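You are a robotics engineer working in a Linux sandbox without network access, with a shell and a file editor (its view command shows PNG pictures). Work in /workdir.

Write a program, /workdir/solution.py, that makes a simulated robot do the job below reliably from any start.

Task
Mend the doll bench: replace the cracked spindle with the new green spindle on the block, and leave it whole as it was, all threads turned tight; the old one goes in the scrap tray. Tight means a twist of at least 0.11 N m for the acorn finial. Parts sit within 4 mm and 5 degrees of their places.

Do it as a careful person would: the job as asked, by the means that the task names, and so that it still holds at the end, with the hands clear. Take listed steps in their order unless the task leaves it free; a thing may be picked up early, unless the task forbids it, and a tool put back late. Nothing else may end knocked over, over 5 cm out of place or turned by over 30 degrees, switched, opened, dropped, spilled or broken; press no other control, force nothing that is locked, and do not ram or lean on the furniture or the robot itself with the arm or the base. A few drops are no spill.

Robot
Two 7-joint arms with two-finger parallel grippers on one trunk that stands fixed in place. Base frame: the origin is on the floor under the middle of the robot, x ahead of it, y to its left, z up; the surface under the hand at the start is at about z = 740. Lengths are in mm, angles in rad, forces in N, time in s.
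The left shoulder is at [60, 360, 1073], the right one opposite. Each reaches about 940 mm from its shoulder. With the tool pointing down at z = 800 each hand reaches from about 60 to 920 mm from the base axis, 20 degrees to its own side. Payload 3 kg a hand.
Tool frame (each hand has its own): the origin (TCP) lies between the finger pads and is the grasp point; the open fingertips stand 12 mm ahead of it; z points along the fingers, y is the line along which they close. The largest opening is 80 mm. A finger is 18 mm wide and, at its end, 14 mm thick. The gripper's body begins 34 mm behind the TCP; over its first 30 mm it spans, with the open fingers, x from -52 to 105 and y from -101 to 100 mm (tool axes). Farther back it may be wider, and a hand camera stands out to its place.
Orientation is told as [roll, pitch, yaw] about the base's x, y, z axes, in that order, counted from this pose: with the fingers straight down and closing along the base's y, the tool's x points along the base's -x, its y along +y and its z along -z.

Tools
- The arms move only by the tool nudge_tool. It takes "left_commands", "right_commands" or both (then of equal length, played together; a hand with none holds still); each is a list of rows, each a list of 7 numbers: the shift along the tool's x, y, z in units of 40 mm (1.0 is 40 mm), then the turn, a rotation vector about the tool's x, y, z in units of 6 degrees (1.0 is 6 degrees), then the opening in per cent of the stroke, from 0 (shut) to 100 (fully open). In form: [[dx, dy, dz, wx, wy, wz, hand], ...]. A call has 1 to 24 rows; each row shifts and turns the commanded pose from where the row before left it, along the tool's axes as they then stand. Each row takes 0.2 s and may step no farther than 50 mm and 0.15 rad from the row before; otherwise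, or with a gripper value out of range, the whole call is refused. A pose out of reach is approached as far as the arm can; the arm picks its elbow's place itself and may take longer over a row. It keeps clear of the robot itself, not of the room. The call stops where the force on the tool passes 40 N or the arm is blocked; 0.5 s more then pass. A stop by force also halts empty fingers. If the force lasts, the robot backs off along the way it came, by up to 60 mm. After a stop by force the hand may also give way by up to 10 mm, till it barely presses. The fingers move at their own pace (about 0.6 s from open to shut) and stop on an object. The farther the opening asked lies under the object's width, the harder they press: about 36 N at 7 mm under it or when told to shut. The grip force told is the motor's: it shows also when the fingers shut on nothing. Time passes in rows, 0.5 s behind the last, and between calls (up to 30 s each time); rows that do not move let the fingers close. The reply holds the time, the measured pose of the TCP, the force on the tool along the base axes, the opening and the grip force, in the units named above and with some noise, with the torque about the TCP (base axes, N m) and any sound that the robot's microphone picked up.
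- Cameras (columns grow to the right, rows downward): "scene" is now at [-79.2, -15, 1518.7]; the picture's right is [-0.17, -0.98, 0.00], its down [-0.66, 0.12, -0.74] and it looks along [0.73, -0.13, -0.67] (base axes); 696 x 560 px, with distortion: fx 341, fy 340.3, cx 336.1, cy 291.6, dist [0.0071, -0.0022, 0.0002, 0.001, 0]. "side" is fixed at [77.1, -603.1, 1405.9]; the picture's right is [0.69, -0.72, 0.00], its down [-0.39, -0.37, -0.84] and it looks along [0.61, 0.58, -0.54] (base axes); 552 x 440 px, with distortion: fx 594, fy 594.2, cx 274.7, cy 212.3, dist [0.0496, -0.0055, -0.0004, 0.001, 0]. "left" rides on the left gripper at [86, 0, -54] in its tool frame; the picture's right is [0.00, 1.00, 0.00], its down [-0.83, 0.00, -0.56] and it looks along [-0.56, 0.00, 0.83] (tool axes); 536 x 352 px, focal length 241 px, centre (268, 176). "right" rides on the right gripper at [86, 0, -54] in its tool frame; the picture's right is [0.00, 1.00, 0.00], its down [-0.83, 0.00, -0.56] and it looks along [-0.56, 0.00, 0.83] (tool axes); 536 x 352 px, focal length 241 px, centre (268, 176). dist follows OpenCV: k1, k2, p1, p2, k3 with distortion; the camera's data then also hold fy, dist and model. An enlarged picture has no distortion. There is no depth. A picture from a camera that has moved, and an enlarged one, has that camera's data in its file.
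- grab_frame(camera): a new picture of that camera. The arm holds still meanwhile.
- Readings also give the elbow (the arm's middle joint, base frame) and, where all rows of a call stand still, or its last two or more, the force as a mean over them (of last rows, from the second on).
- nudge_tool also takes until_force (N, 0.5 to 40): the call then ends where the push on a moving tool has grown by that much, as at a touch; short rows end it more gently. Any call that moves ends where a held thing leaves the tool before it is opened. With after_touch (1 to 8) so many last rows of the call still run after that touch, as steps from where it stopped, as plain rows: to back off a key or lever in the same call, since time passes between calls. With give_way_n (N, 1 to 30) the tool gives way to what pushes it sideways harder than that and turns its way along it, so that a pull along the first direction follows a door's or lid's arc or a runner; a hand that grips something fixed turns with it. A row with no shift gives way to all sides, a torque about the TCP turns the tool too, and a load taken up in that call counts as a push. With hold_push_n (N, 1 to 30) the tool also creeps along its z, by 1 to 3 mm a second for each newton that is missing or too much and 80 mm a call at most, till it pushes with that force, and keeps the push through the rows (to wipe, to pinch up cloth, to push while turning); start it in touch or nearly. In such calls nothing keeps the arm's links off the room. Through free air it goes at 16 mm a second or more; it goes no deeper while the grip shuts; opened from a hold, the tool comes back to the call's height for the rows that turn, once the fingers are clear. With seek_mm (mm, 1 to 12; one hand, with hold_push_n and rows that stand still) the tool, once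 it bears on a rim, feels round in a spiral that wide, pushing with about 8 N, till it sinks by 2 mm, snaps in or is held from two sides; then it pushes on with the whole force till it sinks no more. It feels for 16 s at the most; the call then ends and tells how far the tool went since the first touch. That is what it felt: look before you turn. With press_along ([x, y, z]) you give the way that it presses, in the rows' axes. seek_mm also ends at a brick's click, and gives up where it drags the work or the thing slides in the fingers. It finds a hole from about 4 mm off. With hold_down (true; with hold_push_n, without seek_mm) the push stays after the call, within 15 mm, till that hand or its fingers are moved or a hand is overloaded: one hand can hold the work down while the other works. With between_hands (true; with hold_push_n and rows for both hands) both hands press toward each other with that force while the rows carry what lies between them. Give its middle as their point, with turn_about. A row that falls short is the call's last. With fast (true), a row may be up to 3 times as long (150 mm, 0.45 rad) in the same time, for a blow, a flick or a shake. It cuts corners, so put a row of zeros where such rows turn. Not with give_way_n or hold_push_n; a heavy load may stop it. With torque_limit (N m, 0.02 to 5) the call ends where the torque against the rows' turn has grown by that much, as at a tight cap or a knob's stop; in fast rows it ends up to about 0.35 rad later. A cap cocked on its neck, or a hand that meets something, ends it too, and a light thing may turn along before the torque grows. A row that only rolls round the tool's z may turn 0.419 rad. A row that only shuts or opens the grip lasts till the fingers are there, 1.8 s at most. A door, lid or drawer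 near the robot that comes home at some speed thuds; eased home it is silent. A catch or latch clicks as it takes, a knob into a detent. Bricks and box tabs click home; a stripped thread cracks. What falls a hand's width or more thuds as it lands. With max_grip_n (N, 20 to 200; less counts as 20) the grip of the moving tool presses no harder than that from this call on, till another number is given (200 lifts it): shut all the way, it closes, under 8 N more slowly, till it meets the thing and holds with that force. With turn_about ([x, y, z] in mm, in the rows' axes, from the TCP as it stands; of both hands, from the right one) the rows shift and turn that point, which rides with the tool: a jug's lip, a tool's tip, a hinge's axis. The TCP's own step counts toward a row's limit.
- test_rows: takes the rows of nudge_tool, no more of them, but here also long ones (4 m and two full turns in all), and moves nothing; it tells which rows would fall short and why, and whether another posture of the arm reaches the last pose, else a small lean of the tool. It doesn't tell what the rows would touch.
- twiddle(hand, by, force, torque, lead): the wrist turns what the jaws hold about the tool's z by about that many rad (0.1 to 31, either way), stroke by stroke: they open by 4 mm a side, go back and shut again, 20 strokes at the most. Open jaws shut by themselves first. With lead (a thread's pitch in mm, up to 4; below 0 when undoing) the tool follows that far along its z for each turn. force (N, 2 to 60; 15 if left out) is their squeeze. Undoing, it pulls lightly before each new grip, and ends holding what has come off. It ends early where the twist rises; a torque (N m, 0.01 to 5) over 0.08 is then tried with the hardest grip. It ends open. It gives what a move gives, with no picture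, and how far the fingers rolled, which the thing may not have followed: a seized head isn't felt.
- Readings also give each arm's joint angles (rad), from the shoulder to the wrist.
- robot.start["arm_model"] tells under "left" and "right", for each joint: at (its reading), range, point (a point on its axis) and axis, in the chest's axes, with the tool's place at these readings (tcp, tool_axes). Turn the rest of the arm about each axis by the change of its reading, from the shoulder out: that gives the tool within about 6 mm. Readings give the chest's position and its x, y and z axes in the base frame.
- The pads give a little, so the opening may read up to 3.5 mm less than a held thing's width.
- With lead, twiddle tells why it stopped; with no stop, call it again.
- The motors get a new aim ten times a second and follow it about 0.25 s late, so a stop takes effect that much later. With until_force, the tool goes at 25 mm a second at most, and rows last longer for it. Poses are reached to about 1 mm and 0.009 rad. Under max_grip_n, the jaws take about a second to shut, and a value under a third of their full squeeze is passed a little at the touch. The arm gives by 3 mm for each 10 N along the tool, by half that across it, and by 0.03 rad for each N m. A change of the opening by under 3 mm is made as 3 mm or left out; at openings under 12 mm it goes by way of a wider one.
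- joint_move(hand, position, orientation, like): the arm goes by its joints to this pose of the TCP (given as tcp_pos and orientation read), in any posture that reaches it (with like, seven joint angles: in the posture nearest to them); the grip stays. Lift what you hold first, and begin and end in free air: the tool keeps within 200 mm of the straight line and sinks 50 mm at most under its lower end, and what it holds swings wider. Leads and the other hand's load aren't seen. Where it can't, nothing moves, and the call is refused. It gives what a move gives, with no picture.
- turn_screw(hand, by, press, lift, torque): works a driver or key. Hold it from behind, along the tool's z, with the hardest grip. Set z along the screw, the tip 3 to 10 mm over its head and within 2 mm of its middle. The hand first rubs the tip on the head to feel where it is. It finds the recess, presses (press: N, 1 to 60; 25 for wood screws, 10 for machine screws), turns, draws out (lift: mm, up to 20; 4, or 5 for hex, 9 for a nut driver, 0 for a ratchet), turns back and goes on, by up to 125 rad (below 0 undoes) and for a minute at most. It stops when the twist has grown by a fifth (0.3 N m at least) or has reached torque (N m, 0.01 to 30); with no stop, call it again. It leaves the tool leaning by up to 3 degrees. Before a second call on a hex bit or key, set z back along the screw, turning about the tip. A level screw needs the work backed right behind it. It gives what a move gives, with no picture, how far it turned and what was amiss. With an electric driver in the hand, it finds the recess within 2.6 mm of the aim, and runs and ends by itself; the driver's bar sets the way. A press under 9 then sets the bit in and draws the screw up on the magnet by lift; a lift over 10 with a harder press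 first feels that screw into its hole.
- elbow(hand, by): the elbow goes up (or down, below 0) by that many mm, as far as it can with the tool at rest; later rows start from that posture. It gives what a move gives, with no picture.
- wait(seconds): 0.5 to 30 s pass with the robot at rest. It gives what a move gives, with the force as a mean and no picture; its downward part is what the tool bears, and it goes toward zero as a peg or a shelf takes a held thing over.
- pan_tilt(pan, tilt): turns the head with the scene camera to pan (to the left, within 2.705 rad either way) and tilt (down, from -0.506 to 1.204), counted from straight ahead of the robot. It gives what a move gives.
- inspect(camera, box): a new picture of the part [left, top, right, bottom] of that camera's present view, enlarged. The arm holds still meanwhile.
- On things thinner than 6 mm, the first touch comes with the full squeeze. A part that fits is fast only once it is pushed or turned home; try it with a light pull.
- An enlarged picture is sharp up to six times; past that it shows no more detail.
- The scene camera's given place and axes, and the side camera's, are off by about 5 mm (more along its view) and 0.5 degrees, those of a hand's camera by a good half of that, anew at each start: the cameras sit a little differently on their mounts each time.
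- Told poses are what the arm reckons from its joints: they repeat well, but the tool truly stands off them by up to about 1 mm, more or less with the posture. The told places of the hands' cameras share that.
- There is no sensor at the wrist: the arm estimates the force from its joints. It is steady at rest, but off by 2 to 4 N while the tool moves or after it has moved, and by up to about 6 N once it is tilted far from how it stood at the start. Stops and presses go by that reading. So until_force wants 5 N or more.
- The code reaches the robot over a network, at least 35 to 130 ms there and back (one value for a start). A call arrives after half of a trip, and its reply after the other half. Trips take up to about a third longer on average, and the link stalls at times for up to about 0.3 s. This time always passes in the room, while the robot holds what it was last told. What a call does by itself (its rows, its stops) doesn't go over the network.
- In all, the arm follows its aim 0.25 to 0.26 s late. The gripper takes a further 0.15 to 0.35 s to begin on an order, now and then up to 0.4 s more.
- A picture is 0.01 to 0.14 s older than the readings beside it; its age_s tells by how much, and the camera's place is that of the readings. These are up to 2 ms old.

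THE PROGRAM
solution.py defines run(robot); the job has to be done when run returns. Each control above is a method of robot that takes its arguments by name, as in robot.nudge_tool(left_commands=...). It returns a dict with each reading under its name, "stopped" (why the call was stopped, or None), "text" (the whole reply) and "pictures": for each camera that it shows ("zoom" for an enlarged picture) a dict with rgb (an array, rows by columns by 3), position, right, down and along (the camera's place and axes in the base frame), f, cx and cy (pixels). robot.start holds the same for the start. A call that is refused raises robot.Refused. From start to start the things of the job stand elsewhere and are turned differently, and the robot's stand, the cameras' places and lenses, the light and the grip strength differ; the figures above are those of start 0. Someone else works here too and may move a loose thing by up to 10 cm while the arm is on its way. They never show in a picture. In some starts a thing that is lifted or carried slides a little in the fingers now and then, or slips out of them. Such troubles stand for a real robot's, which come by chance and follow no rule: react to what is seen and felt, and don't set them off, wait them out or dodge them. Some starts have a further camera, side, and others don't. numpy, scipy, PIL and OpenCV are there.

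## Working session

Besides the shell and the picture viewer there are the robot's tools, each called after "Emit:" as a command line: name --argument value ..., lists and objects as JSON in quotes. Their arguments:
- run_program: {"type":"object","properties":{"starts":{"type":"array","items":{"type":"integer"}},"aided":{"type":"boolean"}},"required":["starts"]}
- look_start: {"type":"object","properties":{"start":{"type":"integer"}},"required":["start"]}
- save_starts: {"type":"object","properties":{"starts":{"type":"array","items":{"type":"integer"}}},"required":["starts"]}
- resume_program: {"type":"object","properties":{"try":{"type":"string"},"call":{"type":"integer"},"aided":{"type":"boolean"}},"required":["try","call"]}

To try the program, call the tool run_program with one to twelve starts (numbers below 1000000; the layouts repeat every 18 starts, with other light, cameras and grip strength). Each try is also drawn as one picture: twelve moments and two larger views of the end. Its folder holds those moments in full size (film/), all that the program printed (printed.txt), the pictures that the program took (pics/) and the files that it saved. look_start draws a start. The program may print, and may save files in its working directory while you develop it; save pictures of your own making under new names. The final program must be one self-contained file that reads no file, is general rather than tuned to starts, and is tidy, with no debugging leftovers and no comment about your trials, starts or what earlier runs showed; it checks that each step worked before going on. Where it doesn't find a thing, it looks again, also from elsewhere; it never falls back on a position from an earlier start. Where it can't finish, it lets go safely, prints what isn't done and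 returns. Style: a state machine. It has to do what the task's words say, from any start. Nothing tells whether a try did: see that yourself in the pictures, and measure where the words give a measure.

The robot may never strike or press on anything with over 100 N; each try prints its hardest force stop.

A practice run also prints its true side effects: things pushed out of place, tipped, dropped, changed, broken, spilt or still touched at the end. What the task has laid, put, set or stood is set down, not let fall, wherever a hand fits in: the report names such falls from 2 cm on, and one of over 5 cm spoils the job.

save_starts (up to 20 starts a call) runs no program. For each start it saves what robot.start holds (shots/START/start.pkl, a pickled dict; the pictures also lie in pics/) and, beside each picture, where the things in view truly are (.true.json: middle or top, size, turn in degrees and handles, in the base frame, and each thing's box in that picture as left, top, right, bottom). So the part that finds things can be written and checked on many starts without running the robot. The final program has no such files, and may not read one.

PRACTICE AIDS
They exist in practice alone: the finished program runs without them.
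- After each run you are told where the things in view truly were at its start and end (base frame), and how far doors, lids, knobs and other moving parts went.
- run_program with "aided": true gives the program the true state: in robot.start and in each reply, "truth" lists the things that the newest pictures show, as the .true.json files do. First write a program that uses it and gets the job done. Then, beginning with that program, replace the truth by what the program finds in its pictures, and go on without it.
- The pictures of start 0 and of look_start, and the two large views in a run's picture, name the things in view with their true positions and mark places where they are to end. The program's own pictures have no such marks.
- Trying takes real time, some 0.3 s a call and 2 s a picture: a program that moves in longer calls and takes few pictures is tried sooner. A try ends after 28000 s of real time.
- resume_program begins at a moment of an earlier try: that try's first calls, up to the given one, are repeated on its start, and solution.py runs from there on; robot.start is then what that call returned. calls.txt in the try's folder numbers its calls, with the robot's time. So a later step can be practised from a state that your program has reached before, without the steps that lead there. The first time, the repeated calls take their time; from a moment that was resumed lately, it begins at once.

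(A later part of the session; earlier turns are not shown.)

```bash
cd /workdir; wc dev/src/*; cat dev/src/p1_shapes.py dev/src/p2_vision.py
```

```text
  143   765  5510 dev/src/p1_shapes.py
  310  1852 15757 dev/src/p2_vision.py
  109   707  5501 dev/src/p3_arms.py
  123   544  5134 dev/src/p4_hand.py
  145   797  6666 dev/src/p5_room.py
  131   766  6680 dev/src/p6_scene.py
  218  1439 11916 dev/src/p7_plans.py
  469  2081 20854 dev/src/p8_job.py
 1648  8951 78018 total
"""Mend the doll bench: swap its cracked spindle for the new one and build it up again.

One hand, the worker, handles all parts. The other, the holder, presses the seat onto the
table wherever the worker pulls or twists. Things are found by fitting their outlines to
pictures, and moves are checked against a model of the arms and of what is on the table.
Lengths are in mm, angles in rad, forces in N; a pose is a 4 x 4 matrix in the base frame.
"""
import enum
import itertools
from collections import namedtuple

import cv2
import numpy as np
from scipy import ndimage
from scipy.spatial.transform import Rotation

TABLE_Z = 740.0
UP = np.array([0.0, 0.0, 1.0])
DEG = np.pi / 180


# ------------------------------------------------------------------------------ geometry

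def pose(place=(0, 0, 0), axes=None):
    result = np.eye(4)
    result[:3, 3] = place
    if axes is not None:
        result[:3, :3] = axes
    return result


def turn(axis, angle):
    return pose(axes=Rotation.from_euler(axis, angle).as_matrix())


def nudged(twist):
    """The pose that shifts by twist[:3] and turns by the rotation vector twist[3:]."""
    return pose(twist[:3], Rotation.from_rotvec(twist[3:]).as_matrix())


def apply(where, points):
    return np.asarray(points, float) @ where[:3, :3].T + where[:3, 3]


def heading(vector):
    return float(np.arctan2(vector[1], vector[0]))


def level(angle):
    return np.array([np.cos(angle), np.sin(angle), 0.0])


def wrapped(angle):
    return (angle + np.pi) % (2 * np.pi) - np.pi


def gap(a, b):
    """How far apart two poses are, and the angle between them."""
    between = np.linalg.inv(a) @ b
    return np.linalg.norm(between[:3, 3]), Rotation.from_matrix(between[:3, :3]).magnitude()


# -------------------------------------------------------------------------------- shapes
# A shape is a list of convex solids. Its origin is the middle of its foot, z points up and
# x runs along it. The bench's origin is under the middle of its back; its seat is at -y.

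GREEN, YELLOW, GREY, PALE, PLAIN, HIDDEN = range(1, 7)
Solid = namedtuple("Solid", "corners colour")


def block(xs, ys, zs, colour):
    return Solid(np.array(list(itertools.product(xs, ys, zs)), float), colour)


def lathe(profile, colour, x=0.0, y=0.0):
    """A turned piece from its (height, radius) pairs."""
    ring = np.array([level(a) for a in np.arange(16) * np.pi / 8]) * 1.01
    return Solid(np.vstack([ring * radius + (x, y, z) for z, radius in profile]), colour)


def placed(shape, where):
    return [Solid(apply(where, solid.corners), solid.colour) for solid in shape]


SEAT_Z = 75.0
POST_XS = (-88.0, 88.0)
SPINDLE_XS = (-51.0, -17.0, 17.0, 51.0)
SPINDLE_Z, RAIL_Z, CREST_Z, ACORN_Z, STUD_TOP = 63.0, 161.0, 173.0, 191.0, 201.0
SPINDLE_LENGTH = 108.0
SPINDLE_GRIP_Z = 89.0
THREAD_TURNS = 6.0
THREAD_PITCH = 1.0

FRAME = [block((-105, 105), (-80, 15), (57, SEAT_Z), GREEN)]
for post_x in POST_XS:
    FRAME += [lathe([(SEAT_Z, 6.8), (96, 8), (101.5, 6.3)], GREEN, post_x),
              lathe([(101.5, 6.3), (108.5, 8), (RAIL_Z - 0.1, 7.1)], GREEN, post_x),
              lathe([(RAIL_Z, 4), (CREST_Z - 0.1, 4)], PLAIN, post_x),
              lathe([(CREST_Z, 4), (189, 4)], PLAIN, post_x),
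              lathe([(189, 3), (200, 3), (STUD_TOP, 2)], PLAIN, post_x)]
    FRAME += [lathe([(0, 9), (57, 11)], HIDDEN, post_x, y) for y in (0, -66)]

SPINDLE = [lathe([(0, 4.2), (11.9, 4.4)], PLAIN),
           lathe([(12, 6.2), (29, 6.7), (36, 5.4)], GREEN),
           lathe([(36, 5.4), (40.5, 6.4), (45, 5.4)], GREEN),
           lathe([(45, 5.4), (63, 5.8), (97, 4.6)], GREEN),
           lathe([(97, 3.2), (103, 3.2), (SPINDLE_LENGTH, 0.8)], PLAIN)]
RAIL = [block((-103, 103), (-11, 11), (0, 12), GREEN)]
CREST = [block((-103, 103), (-9, 9), (0, 18), YELLOW),
         Solid(np.array([(66 * np.cos(a), y, 18 + 22 * np.sin(a))
                         for a in np.linspace(0, np.pi, 17) for y in (-7.2, 7.2)]), YELLOW)]
ACORN = [lathe([(0, 8.3), (4, 11.3), (14.5, 12), (21.5, 9.5), (27, 4.3), (30.6, 2)], GREEN)]
TRAY = [Solid(np.array([(x * (72 + 8 * np.cos(a)), y * (47 + 8 * np.sin(a)), z)
                        for x, y, z in itertools.product((-1, 1), (-1, 1), (0, 32))
                        for a in (0, np.pi / 4, np.pi / 2)]), GREY)]
TRAY_FLOOR = 4.0
STAND = [block((-27, 83), (-30, 30), (0, 24), PALE)]     # its origin is under the new spindle
IN_STAND = pose((0, 0, 12))


def bounds(shape):
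    """The low and high corners of a box round each solid."""
    return np.array([[solid.corners.min(0), solid.corners.max(0)] for solid in shape])


def skin(shape):
    """Points spread along the edges of those boxes."""
    points = []
    for low, high in bounds(shape):
        counts = np.ceil((high - low) / 15).astype(int) + 1
        cells = np.indices(counts).reshape(3, -1).T
        on_edge = ((cells == 0) | (cells == counts - 1)).sum(1) >= 2
        points.append(low + (high - low) * cells[on_edge] / (counts - 1))
    points = np.vstack(points)
    return points[np.unique(np.rint(points / 9), axis=0, return_index=True)[1]]


def finger_solids(width):
    """The two fingers at this opening, in the tool frame and a little too large."""
    sections = [(13, 10, -0.5, 15.5), (-7, 10.5, -0.5, 17), (-40, 13, 5, 32)]
    return [Solid(np.array([(sx * x, side * (width / 2 + y), z) for z, x, *ys in pair
                            for y in ys for sx in (-1, 1)], float), HIDDEN)
            for side in (-1, 1) for pair in (sections[:2], sections[1:])]


# -------------------------------------------------------------------------------- vision

Fit = namedtuple("Fit", "pose support count")
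ON_TABLE = (60, 60, 0, 0, 0, 0.8)       # how far a fit may shift and turn, in the shape's axes
ROUND_ON_TABLE = (60, 60, 0, 0, 0, 0)
CAMERA_PLAY = (3, 3, 4, 0.006, 0.006, 0.006)
WORKTOP = block((480, 900), (-550, 450), (TABLE_Z - 1, TABLE_Z), PLAIN)
BALL_CORNERS = np.array([c for c in itertools.product((-1, 0, 1), repeat=3) if any(c)], float)
BALL_CORNERS *= 1.15 / np.linalg.norm(BALL_CORNERS, axis=1, keepdims=True)


def ramp(value, low, high):
    return np.clip((value - low) / (high - low), 0, 1).astype(np.float32)


def sample(image, pixels):
    """The image's values at these (x, y) places, 0 outside it."""
    return ndimage.map_coordinates(image, [pixels[..., 1], pixels[..., 0]], order=1)


def told_pose(picture):
    axes = np.column_stack([picture[key] for key in ("right", "down", "along")])
    return pose(picture["position"], axes)


class Camera:
    """A camera, with what is known of how it sits differently from the way it is told."""

    def __init__(self, name, picture, carrier=np.eye(4)):
        self.name = name
        self.mount = np.linalg.inv(carrier) @ told_pose(picture)
        self.focal, self.centre = picture["f"], np.array([picture["cx"], picture["cy"]])
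        self.size = np.array(picture["rgb"].shape[1::-1])
        self.error = np.zeros(6)

    def box(self, points, carrier=np.eye(4)):
        """The part of the picture that shows these points."""
        local = apply(np.linalg.inv(carrier @ self.mount), points)
        pixels = np.clip(local[:, :2] / local[:, 2:] * self.focal + self.centre, 0, self.size - 1)
        return [int(x) for x in (*pixels.min(0), *pixels.max(0))]


class View:
    """A picture, sorted by colours, with the depth at which the robot's own parts cover it."""

    def __init__(self, camera, picture, fingers, balls):
        self.camera = camera
        self.told = told_pose(picture)
        self.focal = picture["f"]
        self.centre = np.array([picture["cx"], picture["cy"]]) - 0.5
        rgb = picture["rgb"].astype(np.float32)
        self.size = np.array(rgb.shape[1::-1])
        self.cover = np.where(self.draw(fingers)[0] > 0, 0, np.inf)
        for middle, radius in balls:
            depth = apply(np.linalg.inv(self.pose), middle)[2] - radius
            inside = self.draw([Solid(middle + radius * BALL_CORNERS, HIDDEN)])[0] > 0
            self.cover[inside] = np.minimum(self.cover[inside], depth)
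        self.cover = ndimage.minimum_filter(self.cover, 5)
        self.masked = self.cover < np.inf

        r, g, b = cv2.split(cv2.GaussianBlur(rgb, (0, 0), 0.6))
        self.tint = {GREEN: g - r, YELLOW: (r + g) / 2 - b, GREY: b - r, PALE: r - b}
        r, g, b = np.log(r + 8), np.log(g + 8), np.log(b + 8)
        green = ramp(g - np.maximum(r, b), 0.1, 0.26)
        yellow = np.minimum(ramp(np.minimum(r, g) - b, 0.6, 0.9), ramp(r - g, -0.15, -0.05))
        warmth = cv2.GaussianBlur(r - b, (0, 0), 1.0)
        dull = (green + yellow < 0.3) & ~self.masked
        table = dull & (self.draw([WORKTOP])[0] > 0)
        table |= np.sum(table) < 500
        warmth -= np.percentile(warmth[table], 70, method="nearest")
        light = g - np.median(g[table & (abs(warmth) < 0.06)])
        grey = ramp(-warmth, 0.1, 0.26) * ramp(-light, -0.25, -0.05) * (1 - green)
        pale = ramp(warmth, 0.05, 0.17) * (1 - green) * (1 - yellow)
        self.match = {GREEN: green, YELLOW: yellow, GREY: grey, PALE: pale}
        self.wood = dull & (abs(warmth) + 0.2 * np.maximum(light, 0) < 0.13)

    @property
    def pose(self):
        return self.told @ nudged(self.camera.error)

    def pixels(self, local):
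        return local[..., :2] / np.maximum(local[..., 2:], 1.0) * self.focal + self.centre

    def project(self, points):
        return self.pixels(apply(np.linalg.inv(self.pose), points))

    def lookup(self, image, pixels, outside):
        x, y = np.moveaxis(np.rint(pixels).astype(int), -1, 0)
        inside = (x >= 0) & (y >= 0) & (x < self.size[0]) & (y < self.size[1])
        return np.where(inside, image[y * inside, x * inside], outside)

    def draw(self, solids):
        """An image of the solids' colours, the highest on top, and their rims in camera axes."""
        inverse = np.linalg.inv(self.pose)
        labels = np.zeros(self.size[::-1], np.uint8)
        rims = [None] * len(solids)
        for i in np.argsort([solid.corners[:, 2].max() for solid in solids], kind="stable"):
            local = apply(inverse, solids[i].corners)
            ahead, behind = local[local[:, 2] >= 10], local[local[:, 2] < 10]
            if len(ahead) < 3:
                continue
            share = (ahead[:, None, 2:] - 10) / (ahead[:, None, 2:] - behind[:, 2:])
            cuts = ahead[:, None] + share * (behind - ahead[:, None])
            local = np.vstack([ahead, cuts.reshape(-1, 3)])
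            pixels = self.pixels(local).astype(np.float32)
            hull = cv2.convexHull(pixels, returnPoints=False)[:, 0]
            cv2.fillConvexPoly(labels, np.rint(pixels[hull] * 8).astype(np.int32),
                               solids[i].colour, shift=3)
            rims[i] = local[hull]
        return labels, rims

    def taken_by(self, solids):
        """The pixels on or next to these solids."""
        return ndimage.maximum_filter(self.draw(solids)[0], 5) > 0

    def outline(self, solids, others):
        """Points on the colour edges that the solids should show, with normals and colours."""
        labels, rims = self.draw(solids + others)
        shown = [(rim, solid.colour) for rim, solid in zip(rims, solids)
                 if rim is not None and solid.colour != HIDDEN]
        if not shown:
            return np.zeros((0, 3)), np.zeros((0, 2)), np.zeros(0, int)
        starts = np.vstack([rim for rim, _ in shown])
        ends = np.vstack([np.roll(rim, -1, 0) for rim, _ in shown])
        colours = np.concatenate([np.full(len(rim), colour) for rim, colour in shown])
        steps = self.pixels(ends) - self.pixels(starts)
        lengths = np.linalg.norm(steps, axis=1) + 1e-9
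        total = np.cumsum(lengths)
        along = np.arange(0.5, total[-1], np.clip(total[-1] / 400, 1.5, 4))
        edge = np.searchsorted(total, along)
        share = (1 - (total[edge] - along) / lengths[edge])[:, None]
        near, far = (1 - share) / starts[edge, 2:], share / ends[edge, 2:]
        points = (starts[edge] * near + ends[edge] * far) / (near + far)
        normals = steps[edge, ::-1] * (1, -1) / lengths[edge, None]
        colours = colours[edge]
        pixels = self.pixels(points)
        inner = self.lookup(labels, pixels - 1.2 * normals, HIDDEN)
        outer = self.lookup(labels, pixels + 2.2 * normals, HIDDEN)
        plain = colours == PLAIN
        keep = (inner == colours) & (outer != colours) & (outer != HIDDEN)
        keep &= ~plain | (outer == GREEN) | (outer == YELLOW)
        keep &= points[:, 2] < self.lookup(self.cover, pixels, 0)
        normals[plain] *= -1
        return points[keep], normals[keep], np.where(plain, outer, colours)[keep]

    def edges(self, pixels, normals, colours, reach):
        """How far along each normal the picture's edge lies, and how clear it is (0 to 1)."""
        offsets = np.arange(-reach - 3, reach + 3.1, 0.5)
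        lines = pixels[:, None] + normals[:, None] * offsets[:, None]
        match, tint = np.zeros((2,) + lines.shape[:2])
        for colour in np.unique(colours):
            rows = colours == colour
            match[rows] = sample(self.match[colour], lines[rows])
            tint[rows] = sample(self.tint[colour], lines[rows])
        smooth = ndimage.uniform_filter1d(match, 3, axis=1)
        drop = smooth[:, 3:-9] - smooth[:, 9:-3]
        best = np.argmax(drop * (1 - 0.4 * abs(offsets[6:-6]) / reach), axis=1)
        rows = np.arange(len(best))
        window = best[:, None] + np.arange(2, 11)
        slope = np.maximum(-np.gradient(tint, axis=1)[rows[:, None], window], 1e-6) ** 2
        return (slope * offsets[window]).sum(1) / slope.sum(1), ramp(drop[rows, best], 0.2, 0.6)


def fit(shape, start, views, play, others=(), reach=12, calibrate=()):
    """Moves the shape, and the cameras to calibrate, till its outline lies on the pictures'."""
    play = np.concatenate([play] + [CAMERA_PLAY] * len(calibrate)) + 1e-9
    state = np.concatenate([np.zeros(6)] + [camera.error for camera in calibrate])
    reaches = [r for r in (30, 20, 12, 8, 5) if r <= reach] + [3, 3, 3]
    for reach in reaches:
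        where = start @ nudged(state[:6])
        slopes, misses, weights = [], [], []
        for view in views:
            points, normals, colours = view.outline(placed(shape, where), list(others))
            miss, weight = view.edges(view.pixels(points), normals, colours, reach)
            pull = np.column_stack([normals, -(normals * points[:, :2]).sum(1) / points[:, 2]])
            pull *= view.focal / points[:, 2:]
            to_shape = np.linalg.inv(where) @ view.pose
            own_pull = pull @ to_shape[:3, :3].T
            slope = np.zeros((len(points), len(state)))
            slope[:, :6] = np.hstack([own_pull, np.cross(apply(to_shape, points), own_pull)])
            if view.camera in calibrate:
                first = 6 + 6 * calibrate.index(view.camera)
                slope[:, first:first + 6] = -np.hstack([pull, np.cross(points, pull)])
            slopes.append(slope)
            misses.append(miss)
            weights.append(weight)
        slope, miss, weight = np.vstack(slopes) * play, np.hstack(misses), np.hstack(weights)
        left = miss
        for scale in (0.6, 0.4, 0.25, 0.2):
            weighed = slope.T * weight / (1 + (left / (scale * reach)) ** 2) / 2
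            step = np.linalg.solve(weighed @ slope + np.eye(len(state)), weighed @ miss - state / play)
            left = miss - slope @ step
        state += step * play
        for i, camera in enumerate(calibrate):
            camera.error = state[6 + 6 * i:12 + 6 * i].copy()
    agree = weight * (abs(left) < 1.5)
    leverage = np.column_stack([np.ones(len(left)), abs(slope[:, :6][:, play[:6] > 10])])
    support = np.min(agree @ leverage / (leverage.sum(0) + 1e-9))
    return Fit(start @ nudged(state[:6]), float(support), len(left))


def candidates(shape, rest, views, spots, others, count):
    """The likeliest poses of a shape that rests like this over one of these table spots."""
    solids = [solid for solid in placed(shape, rest) if solid.colour < PLAIN]
    random = np.random.default_rng(0)
    core, colours = [], []
    for solid in solids:
        number = int(np.clip(np.ptp(solid.corners, axis=0).max() / 8, 2, 20))
        core.append(random.dirichlet(np.full(len(solid.corners), 2 / len(solid.corners)), number)
                    @ solid.corners)
        colours += [solid.colour] * number
    core, colours = np.vstack(core), np.array(colours)
    corners = np.vstack([solid.corners for solid in solids])
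    low, high = corners.min(0) - 16, corners.max(0) + 16
    shares = [(x, y, 0.5) for x in np.linspace(0, 1, 5) for y in np.linspace(0, 1, 5)
              if {x, y} & {0, 1}]
    halo = low + np.array(shares) * (high - low)
    anchor = core[np.argmin(np.linalg.norm(core[:, :2], axis=1))]

    maps = []
    for view in views:
        unseen = view.taken_by(others) | view.masked
        match = {c: ndimage.maximum_filter(view.match[c], 3) for c in set(colours)}
        match[0] = np.maximum.reduce(list(match.values()))
        maps.append({c: np.where(unseen, np.nan, image) for c, image in match.items()})

    def shows(points, colour):
        values = np.array([view.lookup(match[colour], view.project(points), np.nan)
                           for view, match in zip(views, maps)])
        axes = (0,) + tuple(range(2, values.ndim))
        return np.nansum(values, axes) / (np.isfinite(values).sum(axes) + 0.1 * values[0, 0].size)

    spots = np.column_stack([spots, np.full(len(spots), TABLE_Z)])
    spots = spots[shows(spots + anchor * UP, 0) > 0.45]
    if not len(spots):
        return []
    size = np.ptp(corners[:, :2], axis=0).max()
    yaws = np.arange(0, 360, 6 if size > 50 else 360) * DEG
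    scores = np.zeros((len(spots), len(yaws)))
    for k, yaw in enumerate(yaws):
        for colour in set(colours):
            points = apply(turn("z", yaw), core[colours == colour])
            scores[:, k] += shows(spots[:, None] + points, colour) / len(set(colours))
        scores[:, k] -= 0.7 * shows(spots[:, None] + apply(turn("z", yaw), halo), 0)
    found = []
    while len(found) < count and scores.max() > 0.2:
        i, k = np.unravel_index(scores.argmax(), scores.shape)
        found.append(pose(spots[i]) @ turn("z", yaws[k]) @ rest)
        close = np.linalg.norm(spots - spots[i], axis=1) < 25
        scores[np.ix_(close, abs(wrapped(yaws - yaws[k])) < 0.5)] = 0
    return found


def find(shape, rests, views, spots, others=(), count=4):
    """The best fit of a shape that rests on the table in one of the given ways."""
    best = Fit(None, 0.0, 0)
    for rest in rests:
        resting = placed(shape, rest)
        for guess in candidates(shape, rest, views, spots, list(others), count):
            result = fit(resting, guess @ np.linalg.inv(rest), views, ON_TABLE, others, reach=8)
            if result.count >= 15 and result.support > best.support:
                best = result._replace(pose=result.pose @ rest)
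    return best


class TableMap:
    """Where the table is bare, and how far any point is from the unknown things on it."""

    CELL = 10.0
    CORNER = np.array([250.0, -850.0, TABLE_Z])
    SHAPE = (100, 170, 40)
    STEEPEST, TALLEST = 2.7, 280.0      # of what is taken to rise behind the bare table

    def __init__(self, views, known):
        cells = np.stack([*np.indices(self.SHAPE[:2]), np.zeros(self.SHAPE[:2])], -1)
        cells = cells * self.CELL + self.CORNER
        seen, bare, covered = np.zeros((3,) + self.SHAPE[:2])
        for view in views:
            pixels = view.project(cells)
            taken = view.taken_by(known)
            open_to_view = view.lookup(~taken & ~view.masked, pixels, False)
            seen += open_to_view
            bare += open_to_view & view.lookup(view.wood, pixels, False)
            covered += view.lookup(taken, pixels, False)
        top = np.where(seen > 0, bare > 0.4 * seen, covered > 0)
        blobs, count = ndimage.label(~top)
        top |= (np.bincount(blobs.ravel(), minlength=count + 1) < 10)[blobs]
        blobs, _ = ndimage.label(ndimage.binary_opening(top, np.ones((3, 3))))
        self.top = blobs == 1 + np.bincount(blobs.ravel(), minlength=2)[1:].argmax()
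        self.spots = cells[self.top][:, :2]
        self.shore = ndimage.distance_transform_edt(self.top) * self.CELL

        rows = np.arange(self.SHAPE[0])[:, None]
        front = np.median(self.top.argmax(0)[self.top.any(0)])
        last_bare = np.maximum.accumulate(np.where(self.top, rows, front + 3), axis=0)
        self.heights = np.clip((rows - last_bare) * self.CELL * self.STEEPEST, 0, self.TALLEST)
        empty = np.arange(self.SHAPE[2]) * self.CELL >= self.heights[..., None]
        self.distances = (ndimage.distance_transform_edt(empty) - 0.5) * self.CELL

    def index(self, points):
        return np.moveaxis((np.asarray(points) - self.CORNER) / self.CELL, -1, 0)

    def inland(self, points):
        """How far these points lie within the bare table."""
        return ndimage.map_coordinates(self.shore, self.index(points)[:2], order=1)

    def distance(self, points):
        return ndimage.map_coordinates(self.distances, self.index(points), order=1, mode="nearest")
```

```bash
cd /workdir; cat dev/src/p3_arms.py dev/src/p4_hand.py
```

```text
# ---------------------------------------------------------------------------------- arms

HAND_BALLS = np.array(      # x, y, z and radius, in the tool frame
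    [(0, y, z, 23) for y in np.linspace(-81, 81, 7) for z in (-55, -90)]
    + [(-35, 0, -64, 23), (88, 0, -65, 22), (58, 0, -85, 15), (35, 0, -100, 15),
       (0, 0, -135, 52), (0, 0, -165, 70), (0, 0, -215, 52), (0, 0, -265, 52)], float)


def tool_pose(place, yaw, tilt=0.0):
    """Fingers down; at yaw 0 the camera looks along x. A tilt lifts the camera's side."""
    return pose(place) @ turn("z", yaw) @ turn("y", np.pi + tilt)


def yaw_of(tool):
    return heading(tool[:3, 1]) - np.pi / 2


def tilt_of(tool):
    return float(np.arctan2(-tool[:3, 2] @ level(yaw_of(tool)), -tool[2, 2]))


def raised(where, height):
    return pose(UP * height) @ where


def at_height(where, z):
    return raised(where, z - where[2, 3])


def finger_balls(width):
    return np.array([(0, side * (width / 2 + y), z, radius) for side in (-1, 1)
                     for y, z, radius in ((7, 4, 8), (10, -10, 10), (15, -24, 12))])


class Arm:
    """One arm's kinematics, and balls that stand for its body."""

    def __init__(self, model, chest):
        self.at, self.limits = np.array(model["at"]), np.array(model["range"])
        self.points = apply(chest, model["point"])
        self.axes = np.array(model["axis"]) @ chest[:3, :3].T
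        self.axes /= np.linalg.norm(self.axes, axis=1, keepdims=True)
        self.tool = chest @ pose(model["tcp"], np.array(model["tool_axes"]).T)
        self.shoulder = self.points[0]
        self.sign = np.sign(self.axes[0, 2])

    def middle_yaw(self, place):
        """The yaw of a hand over this place whose last joint is in the middle of its range."""
        return heading(place - self.shoulder) - self.sign * self.limits[6].mean()

    def unwound_yaw(self, tool):
        middle = self.middle_yaw(tool[:3, 3])
        return middle + wrapped(yaw_of(tool) - middle)

    def chain(self, joints):
        """For each row of joint angles: the joints' points and axes, and the tool's pose."""
        moved = np.tile(np.eye(4), (len(joints), 1, 1))
        points, axes = np.zeros((2, len(joints), 7, 3))
        for i, (point, axis) in enumerate(zip(self.points, self.axes)):
            points[:, i] = moved[:, :3, :3] @ point + moved[:, :3, 3]
            axes[:, i] = moved[:, :3, :3] @ axis
            step = np.tile(np.eye(4), (len(joints), 1, 1))
            step[:, :3, :3] = Rotation.from_rotvec(np.outer(joints[:, i] - self.at[i], axis)).as_matrix()
            step[:, :3, 3] = point - step[:, :3, :3] @ point
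            moved = moved @ step
        return points, axes, moved @ self.tool

    def solve(self, goals):
        """Elbow-up joint angles for the goals, and how far these stay from their limits."""
        joints = np.tile([0, 0.3, 0, 1.8, 0, 0.8, 0], (len(goals), 1))
        joints[:, 0] = [self.sign * heading(goal[:3, 3] - self.shoulder) for goal in goals]
        joints[:, 6] = [joints[i, 0] - self.sign * yaw_of(goal) for i, goal in enumerate(goals)]
        for _ in range(14):
            points, axes, tools = self.chain(joints)
            turning = Rotation.from_matrix(goals[:, :3, :3] @ tools[:, :3, :3].transpose(0, 2, 1))
            error = np.hstack([(goals - tools)[:, :3, 3] / 400, turning.as_rotvec()])
            rates = np.concatenate([np.cross(axes, tools[:, None, :3, 3] - points) / 400, axes], 2)
            rates[:, 2] = 0
            step = np.linalg.solve(rates @ rates.transpose(0, 2, 1) + 1e-3 * np.eye(7),
                                   rates @ error[..., None])[..., 0]
            joints += step * np.minimum(1, 0.5 / (abs(step).max(1, keepdims=True) + 1e-9))
        middle = self.limits[6].mean()
        joints[:, 6] = middle + wrapped(joints[:, 6] - middle)
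        slack = np.minimum(joints - self.limits[:, 0], self.limits[:, 1] - joints)
        slack[:, 3] = np.minimum(slack[:, 3], joints[:, 3] - 0.6)
        return joints, np.where(np.linalg.norm(error, axis=1) < 0.005, slack.min(1), -1.0)

    def balls(self, joints, tools, extra):
        """Middles and radii of the forearm's and hand's balls, and of extra ones on the tool."""
        points, axes, _ = self.chain(joints)
        elbow, wrist, across = points[:, 3], points[:, 5], axes[:, 5]
        forearm = [(0, 0, 58), (0, 78, 58), (0, -78, 58), (0.25, 70, 50), (0.25, -70, 50),
                   (0.5, 0, 80), (0.75, 0, 75), (1, 0, 90)]
        middles = [wrist + share * (elbow - wrist) + aside * across for share, aside, _ in forearm]
        hand = np.vstack([HAND_BALLS, extra])
        on_tool = hand[:, :3] @ tools[:, :3, :3].transpose(0, 2, 1) + tools[:, None, :3, 3]
        return (np.concatenate([np.stack(middles, 1), on_tool], 1),
                np.concatenate([[radius for *_, radius in forearm], hand[:, 3]]))

    def between(self, start, goal, step, angle_step):
        """Poses after the start up to the goal, turning the way the last joint allows."""
        yaws = self.unwound_yaw(start), self.unwound_yaw(goal)
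        tilts = tilt_of(start), tilt_of(goal)
        turning = np.hypot(yaws[1] - yaws[0], tilts[1] - tilts[0])
        count = int(max(np.linalg.norm((goal - start)[:3, 3]) / step, turning / angle_step)) + 1
        ends = [np.array([*end[:3, 3], yaw, tilt]) for end, yaw, tilt in zip((start, goal), yaws, tilts)]
        return [tool_pose(row[:3], *row[3:]) for row in np.linspace(*ends, count + 1)[1:-1]] + [goal]


# --------------------------------------------------------------------------------- hands

RATED_GRIP = 36.0


class Setback(Exception):
    """A step went wrong in a way that a fresh look and another try may mend."""


class Hand:
    """One arm with its gripper and camera. It is moved on from the pose it was last told."""

    def __init__(self, robot, name, readings):
        self.robot, self.name, self.readings = robot, name, readings
        chest = pose(readings["chest position"], np.array(readings["chest axes"]).T)
        self.arm = Arm(readings["arm_model"][name], chest)
        self.side = np.sign(self.arm.shoulder[1])
        self.camera = Camera(name, readings["pictures"][name], self.pose)
        self.aim = self.pose
        self.opening = min(self.width, 80.0)
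        self.hardest = RATED_GRIP
        self.load = None        # the part held,
        self.grip = None        # and its pose in the tool frame

    def read(self, key):
        return np.array(self.readings[f"{self.name}_{key}"], float)

    @property
    def pose(self):
        axes = Rotation.from_euler("xyz", self.read("orientation")).as_matrix()
        return pose(self.read("tcp_pos"), axes * (-1, 1, -1))

    @property
    def width(self):
        return float(self.read("gripper_width"))

    def call(self, control, /, **arguments):
        reply = getattr(self.robot, control)(**arguments)
        self.readings.update(reply)
        return reply

    def play(self, steps, **options):
        """One row for each (pose, opening); returns why the rows were stopped, if they were."""
        for first in range(0, len(steps), 24):
            rows = []
            for goal, self.opening in steps[first:first + 24]:
                step = np.linalg.inv(self.aim) @ goal
                turning = Rotation.from_matrix(step[:3, :3]).as_rotvec(degrees=True)
                rows.append(np.round([*step[:3, 3] / 40, *turning / 6, self.opening / 0.8], 7).tolist())
                self.aim = goal
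            reply = self.call("nudge_tool", **{f"{self.name}_commands": rows}, **options)
            stop = reply["stopped"] or ("out of reach" if "out of reach" in reply["text"] else None)
            if stop or "hold_push_n" in options:
                self.aim = self.pose
            if stop:
                return stop
        return None

    def follow(self, path, opening=None, **options):
        opening = self.opening if opening is None else opening
        return self.play([(where, opening) for where in path + path[-1:]], **options)

    def reach(self, goal, step=20.0, **options):
        """A straight move that may end at a touch."""
        return self.follow(self.arm.between(self.aim, goal, step, step * 0.006), **options)

    def go(self, path, opening=None):
        """A move through free air, which has to arrive."""
        stop = self.follow(path, opening)
        shift, angle = gap(self.pose, path[-1])
        if not stop and (shift > 1.3 or angle > 0.013):
            self.aim = self.pose
            stop = self.reach(path[-1], 10)
        if stop:
            raise Setback(f"the {self.name} hand was stopped: {stop}")

    def move(self, goal, step=20.0, opening=None):
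        self.go(self.arm.between(self.aim, goal, step, min(step * 0.006, 0.14)), opening)

    def open(self, width):
        self.play([(self.aim, width)])

    def shut(self, force=None):
        """Grips with about this force, or else as hard as it can."""
        limit = force * RATED_GRIP / self.hardest if force else 200
        self.play([(self.aim, 0.0)] * 2, max_grip_n=limit)
        if not force:
            self.hardest = max(float(self.read("finger_force")), 20.0)

    def roll(self, start, angle):
        """Poses from the start on that turn the hand about its own line, anticlockwise from above."""
        count = int(abs(angle) / 0.41) + 1
        return [start @ turn("z", -angle * i / count) for i in range(1, count + 1)]

    def push(self, force, **options):
        """Presses straight down with this force."""
        along = [float(x) for x in -self.aim[2, :3]]
        return self.play([(self.aim, self.opening)] * 3, hold_push_n=force, press_along=along, **options)

    def sink(self, goal, force):
        """Goes down in short steps till it is at the goal or meets this force."""
        free = self.read("wrist_force")[2]
        for where in self.arm.between(self.aim, goal, 4, 0.1):
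            stop = self.follow([where])
            if stop:
                raise Setback(f"the {self.name} hand was stopped: {stop}")
            if self.read("wrist_force")[2] - free > force:
                return

    def resting_force(self):
        """The upward force on the tool, at rest."""
        self.call("wait", seconds=0.5)
        return float(self.read("wrist_force")[2])

    def balls(self, joints, tools, opening=None):
        extra = finger_balls(self.width if opening is None else opening)
        return self.arm.balls(joints, tools, extra)

    def balls_now(self):
        middles, radii = self.balls(self.read("joint angles")[None], self.pose[None])
        return middles[0], radii
```

```bash
cd /workdir; cat dev/src/p5_room.py dev/src/p6_scene.py
```

```text
# -------------------------------------------------------------- the things and their room

class Thing:
    """Something on the table: its shape, its last known pose and the parts that it carries."""

    def __init__(self, name, shape):
        self.name, self.shape, self.pose = name, shape, None
        self.boxes, self.skin = bounds(shape), skin(shape)
        self.round = np.ptp(self.boxes[..., 0]) < 50
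        self.rests = [np.eye(4)]    # the ways it can lie on the table
        self.riders = []

    def members(self):
        return [self] + self.riders

    def solids(self):
        return placed(self.shape, self.pose)

    def whole(self):
        """Its shape with those of its riders."""
        return self.shape + [solid for part in self.riders for solid in placed(part.shape, part.rest)]

    def settle(self, where):
        self.pose = where
        for part in self.riders:
            part.pose = where @ part.rest

    def distance(self, points):
        local = apply(np.linalg.inv(self.pose), points)
        squares = np.full(local.shape[:-1], np.inf)
        for low, high in self.boxes:
            outside = np.maximum(np.maximum(low - local, local - high), 0)
            squares = np.minimum(squares, np.einsum("...i,...i", outside, outside))
        return np.sqrt(squares)


class Part(Thing):
    """A piece of the bench, with its seat there and the way it is gripped."""

    def __init__(self, name, shape, seat, grip_z, width, clear):
        super().__init__(name, shape)
        self.seat = pose(seat)      # its pose in the bench's frame
        self.grip_z = grip_z        # of the grasp point above its foot
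        self.width = width          # what the jaws read on it
        self.clear = clear          # the lift that frees it from the bench
        self.base = None            # the thing that it rides on,
        self.rest = None            # and its pose in that thing's frame

    def put_on(self, base, rest=None):
        if self.base:
            self.base.riders.remove(self)
        self.base, self.rest = base, rest
        if base:
            base.riders.append(self)
            self.pose = None if base.pose is None else base.pose @ rest

    def grasps(self):
        """Tool poses on the upright part, in its own frame."""
        return [tool_pose(UP * self.grip_z, a * DEG) for a in range(0, 360, 10 if self.round else 180)]


class Room:
    """Tells how much clearance poses of a hand leave, and finds ways between them."""

    def __init__(self, hands, things):
        self.hands, self.things, self.map = hands, things, None

    def standing(self, skip=()):
        held = [hand.load for hand in self.hands]
        return [t for t in self.things if t.pose is not None and t not in held and t not in skip]

    def solids(self, skip=()):
        return [solid for thing in self.standing(skip) for solid in thing.solids()]

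    def distance(self, points, skip=()):
        result = self.map.distance(points) if self.map else np.full(points.shape[:-1], 500.0)
        for thing in self.standing(skip):
            result = np.minimum(result, thing.distance(points))
        return result

    def clearance(self, hand, goals, opening=None, touch=(), skip=(), slack=0.12, alone=False):
        """For each goal the least gap to anything; far below 0 where it is out of easy reach.

        Fingers and load may meet the things in touch; those in skip count for nothing.
        """
        goals = np.array(goals)
        joints, slacks = hand.arm.solve(goals)
        middles, radii = hand.balls(joints, goals, opening)
        body, fingers = slice(0, -6), slice(-6, None)
        gaps = [self.distance(middles[:, body], skip) - radii[body],
                middles[:, body, 2] - radii[body] - TABLE_Z + 5,
                self.distance(middles[:, fingers], [*skip, *touch]) - radii[fingers]]
        if hand.load:
            points = apply(hand.grip, hand.load.skin) @ goals[:, :3, :3].transpose(0, 2, 1)
            points += goals[:, None, :3, 3]
            gaps.append(self.distance(points, [*skip, *touch]))
            middles = np.concatenate([middles, points[:, ::3]], 1)
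            radii = np.concatenate([radii, np.zeros(points[:, ::3].shape[1])])
        for other in self.hands:
            if other is not hand and not alone:
                gaps += [np.linalg.norm(middles - middle, axis=2) - radii - radius
                         for middle, radius in zip(*other.balls_now())]
        return np.where(slacks > slack, np.hstack(gaps).min(1), 100 * slacks - 200)

    def roomiest(self, hand, goals, above=40, **options):
        """The index of the goal with the most room, there and above it, and little turning."""
        room = np.minimum(self.clearance(hand, goals, **options),
                          self.clearance(hand, [raised(goal, above) for goal in goals], **options))
        now = hand.arm.unwound_yaw(hand.aim)
        turning = np.array([abs(hand.arm.unwound_yaw(goal) - now) for goal in goals])
        best = int(np.argmax(np.minimum(room, 25) - 1.5 * turning))
        if room[best] < -2:
            raise Setback(f"the {hand.name} hand has no room at {goals[best][:3, 3].round()}")
        return best

    def travel(self, hand, goal, opening=None):
        """Moves the hand by the shortest clear way: straight, or level at some height."""
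        start = hand.aim
        low, high = sorted((start[2, 3], goal[2, 3]))
        heights = [high, low] + [z for z in np.arange(low + 30, 1200, 40) if z < high]
        heights += list(np.arange(high + 30, 1200, 40))
        ways = [[start, goal]]
        ways += [[start, at_height(start, z), at_height(goal, z), goal] for z in heights]
        best, most = None, -np.inf
        for way in ways:
            path = sum((hand.arm.between(a, b, 15, 0.15) for a, b in zip(way, way[1:])), [start])
            room = self.clearance(hand, path, opening, slack=0.03)
            wanted = np.full(len(room), 22.0)
            for end, spot in ((0, start), (-1, goal)):
                away = np.linalg.norm((np.array(path) - spot)[:, :2, 3], axis=1)
                wanted = np.minimum(wanted, room[end] - 3 + 0.5 * away)
            lack = (room - wanted).min()
            if lack > most:
                best, most = way, lack
            if lack >= 0:
                break
        if most < -20:
            raise Setback(f"the {hand.name} hand has no clear way to {goal[:3, 3].round()}")
        path = []
        for a, b in zip(best, best[1:]):
            if max(gap(a, b)) > 0.01 or b is goal:
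                path += path[-1:] + hand.arm.between(a, b, 42, 0.14)
        hand.go(path, opening)


# ----------------------------------------------------------------------------- the scene

FOUND = 0.5             # the share of an outline that has to be seen to believe a fit
ALL_SPOTS = np.mgrid[330:1050:6, -750:750:6].reshape(2, -1).T.astype(float)
BENCH_MIDDLE = np.array([0.0, -32.5, 0.0])
LYING = pose((SPINDLE_LENGTH / 2, 0, 6)) @ turn("y", -np.pi / 2)    # the foot points along x


def footing(where):
    """The level pose on the table under this one."""
    return pose((*where[:2, 3], TABLE_Z)) @ turn("z", heading(where[:3, 1]) - np.pi / 2)


class Scene(Room):
    """The things of the job, found in pictures and followed from there on."""

    def __init__(self, hands, head_camera):
        self.head_camera = head_camera
        self.bench = Thing("bench", FRAME)
        self.tray = Thing("tray", TRAY)
        self.stand = Thing("block", STAND)
        self.spindles = [Part("spindle", SPINDLE, (x, 0, SPINDLE_Z), SPINDLE_GRIP_Z, 9.8, 22)
                         for x in SPINDLE_XS]
        self.new = Part("new spindle", SPINDLE, (0, 0, SPINDLE_Z), SPINDLE_GRIP_Z, 9.8, 22)
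        self.rail = Part("rail", RAIL, (0, 0, RAIL_Z), 14, 21.0, 48)
        self.crest = Part("crest board", CREST, (0, 0, CREST_Z), 20, 17.0, 36)
        self.finials = [Part("finial", ACORN, (x, 0, ACORN_Z), 16, 23.0, 20) for x in POST_XS]
        self.cracked = None
        for part in (*self.spindles, self.rail, self.crest, *self.finials):
            part.put_on(self.bench, part.seat)
        self.new.put_on(self.stand, IN_STAND)
        super().__init__(hands, [*self.bench.members(), self.tray, self.stand, self.new])

    def look(self, hand=None, at=None):
        """A view from a hand's camera or the head's, enlarged if there are points to look at."""
        camera = hand.camera if hand else self.head_camera
        call = (hand or self.hands[0]).call
        if at is None:
            picture = call("grab_frame", camera=camera.name)["pictures"][camera.name]
        else:
            picture = call("inspect", camera=camera.name, box=camera.box(at, hand.pose))["pictures"]["zoom"]
        return self.view_of(camera, picture, hand)

    def view_of(self, camera, picture, hand):
        fingers = placed(finger_solids(hand.width), hand.pose) if hand else []
        balls = [ball for other in self.hands if other is not hand for ball in zip(*other.balls_now())]
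        return View(camera, picture, fingers, balls)

    def look_at_back(self, hand):
        corners = itertools.product((-125, 125), (-15, 15), (55, 265))
        return self.look(hand, apply(self.bench.pose, list(corners)))

    def background(self, thing):
        """The solids of all that isn't this thing or on it, held parts too."""
        held = [solid for hand in self.hands if hand.load not in (None, thing)
                for solid in placed(hand.load.shape, hand.pose @ hand.grip)]
        around = [self.tray] * (thing in self.tray.riders)
        return self.solids(thing.members() + around) + held

    def track(self, thing, views, reach=20, calibrate=()):
        """Fits a thing near where it was; tells whether it is there."""
        foot = footing(thing.pose)
        rest = np.linalg.inv(foot) @ thing.pose
        play = ROUND_ON_TABLE if thing.round and rest[2, 2] > 0.9 else ON_TABLE
        errors = [camera.error for camera in calibrate]
        result = fit(placed(thing.whole(), rest), foot, views, play, self.background(thing),
                     reach, calibrate)
        if result.support < FOUND or result.count < 25:
            for camera, error in zip(calibrate, errors):
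                camera.error = error
            return False
        thing.settle(footing(result.pose) @ rest)
        return True

    def search(self, thing, views, radius=np.inf):
        """Looks for a thing all over the table, or this far round where it was."""
        spots = ALL_SPOTS
        if thing.pose is not None:
            spots = spots[np.linalg.norm(spots - thing.pose[:2, 3], axis=1) < radius]
        result = find(thing.whole(), thing.rests, views, spots, self.background(thing), 6)
        if result.support > 0.4:
            thing.settle(result.pose)
        return result.support > 0.4

    def refind(self, thing, hand):
        """Sees from this hand where a thing is now; tells how far it has moved."""
        before = thing.pose
        view = self.look(hand)
        if hand.load:
            self.check_grip(hand, view)
        if not (self.track(thing, [view]) or self.search(thing, [view], 130) and self.track(thing, [view])):
            thing.settle(before)
            raise Setback(f"the {thing.name} isn't where it was")
        shift, angle = gap(before, thing.pose)
        return shift + 100 * angle

    def check_grip(self, hand, view):
        """Follows the held part where the view shows that it has slid between the fingers."""
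        part = hand.load
        if abs(hand.width - part.width) > 4:
            raise Setback(f"the {part.name} is no longer held")
        own = view.camera is hand.camera
        play = (0 if own and not part.round else 3, 0.7 * own, 3, 0, 0.1 * (part not in self.finials), 0)
        result = fit(placed(part.shape, hand.grip), hand.pose, [view], play, self.background(part))
        slide = np.linalg.inv(hand.pose) @ result.pose
        foot = apply(hand.grip, part.skin[part.skin[:, 2] < 5])
        shift = np.linalg.norm(apply(slide, foot) - foot, axis=1).max()
        if result.support > FOUND and result.count >= 20 and shift > (4.0 if own else 0.4):
            hand.grip = slide @ hand.grip

    def misfit(self, part, view):
        """How far, in mm, the view shows a part off its seat on the bench."""
        play = (1, 0.3, 8, 0, 0.1, 0)
        result = fit(part.shape, part.pose, [view], play, self.background(part))
        off = np.linalg.inv(self.bench.pose @ part.seat) @ result.pose
        print("misfit", part.name, off[:3, 3].round(2), round(off[2, 0] / DEG, 2), round(result.support, 2), result.count)
        if result.support < 0.4:
            return np.inf
        return np.linalg.norm(apply(off, part.skin) - part.skin, axis=1).max()

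    def crack_marks(self, view):
        """For each spindle, the share of its near side that isn't green."""
        marks = []
        for spindle in self.spindles:
            facing = heading(view.pose[:3, 3] - spindle.pose[:3, 3])
            points = [spindle.pose[:3, 3] + 5.5 * level(facing + a) + UP * z
                      for a in np.linspace(-0.7, 0.7, 9) for z in np.linspace(46, 78, 33)]
            marks.append(np.mean(1 - view.lookup(view.match[GREEN], view.project(points), 1)))
        return np.array(marks)
```

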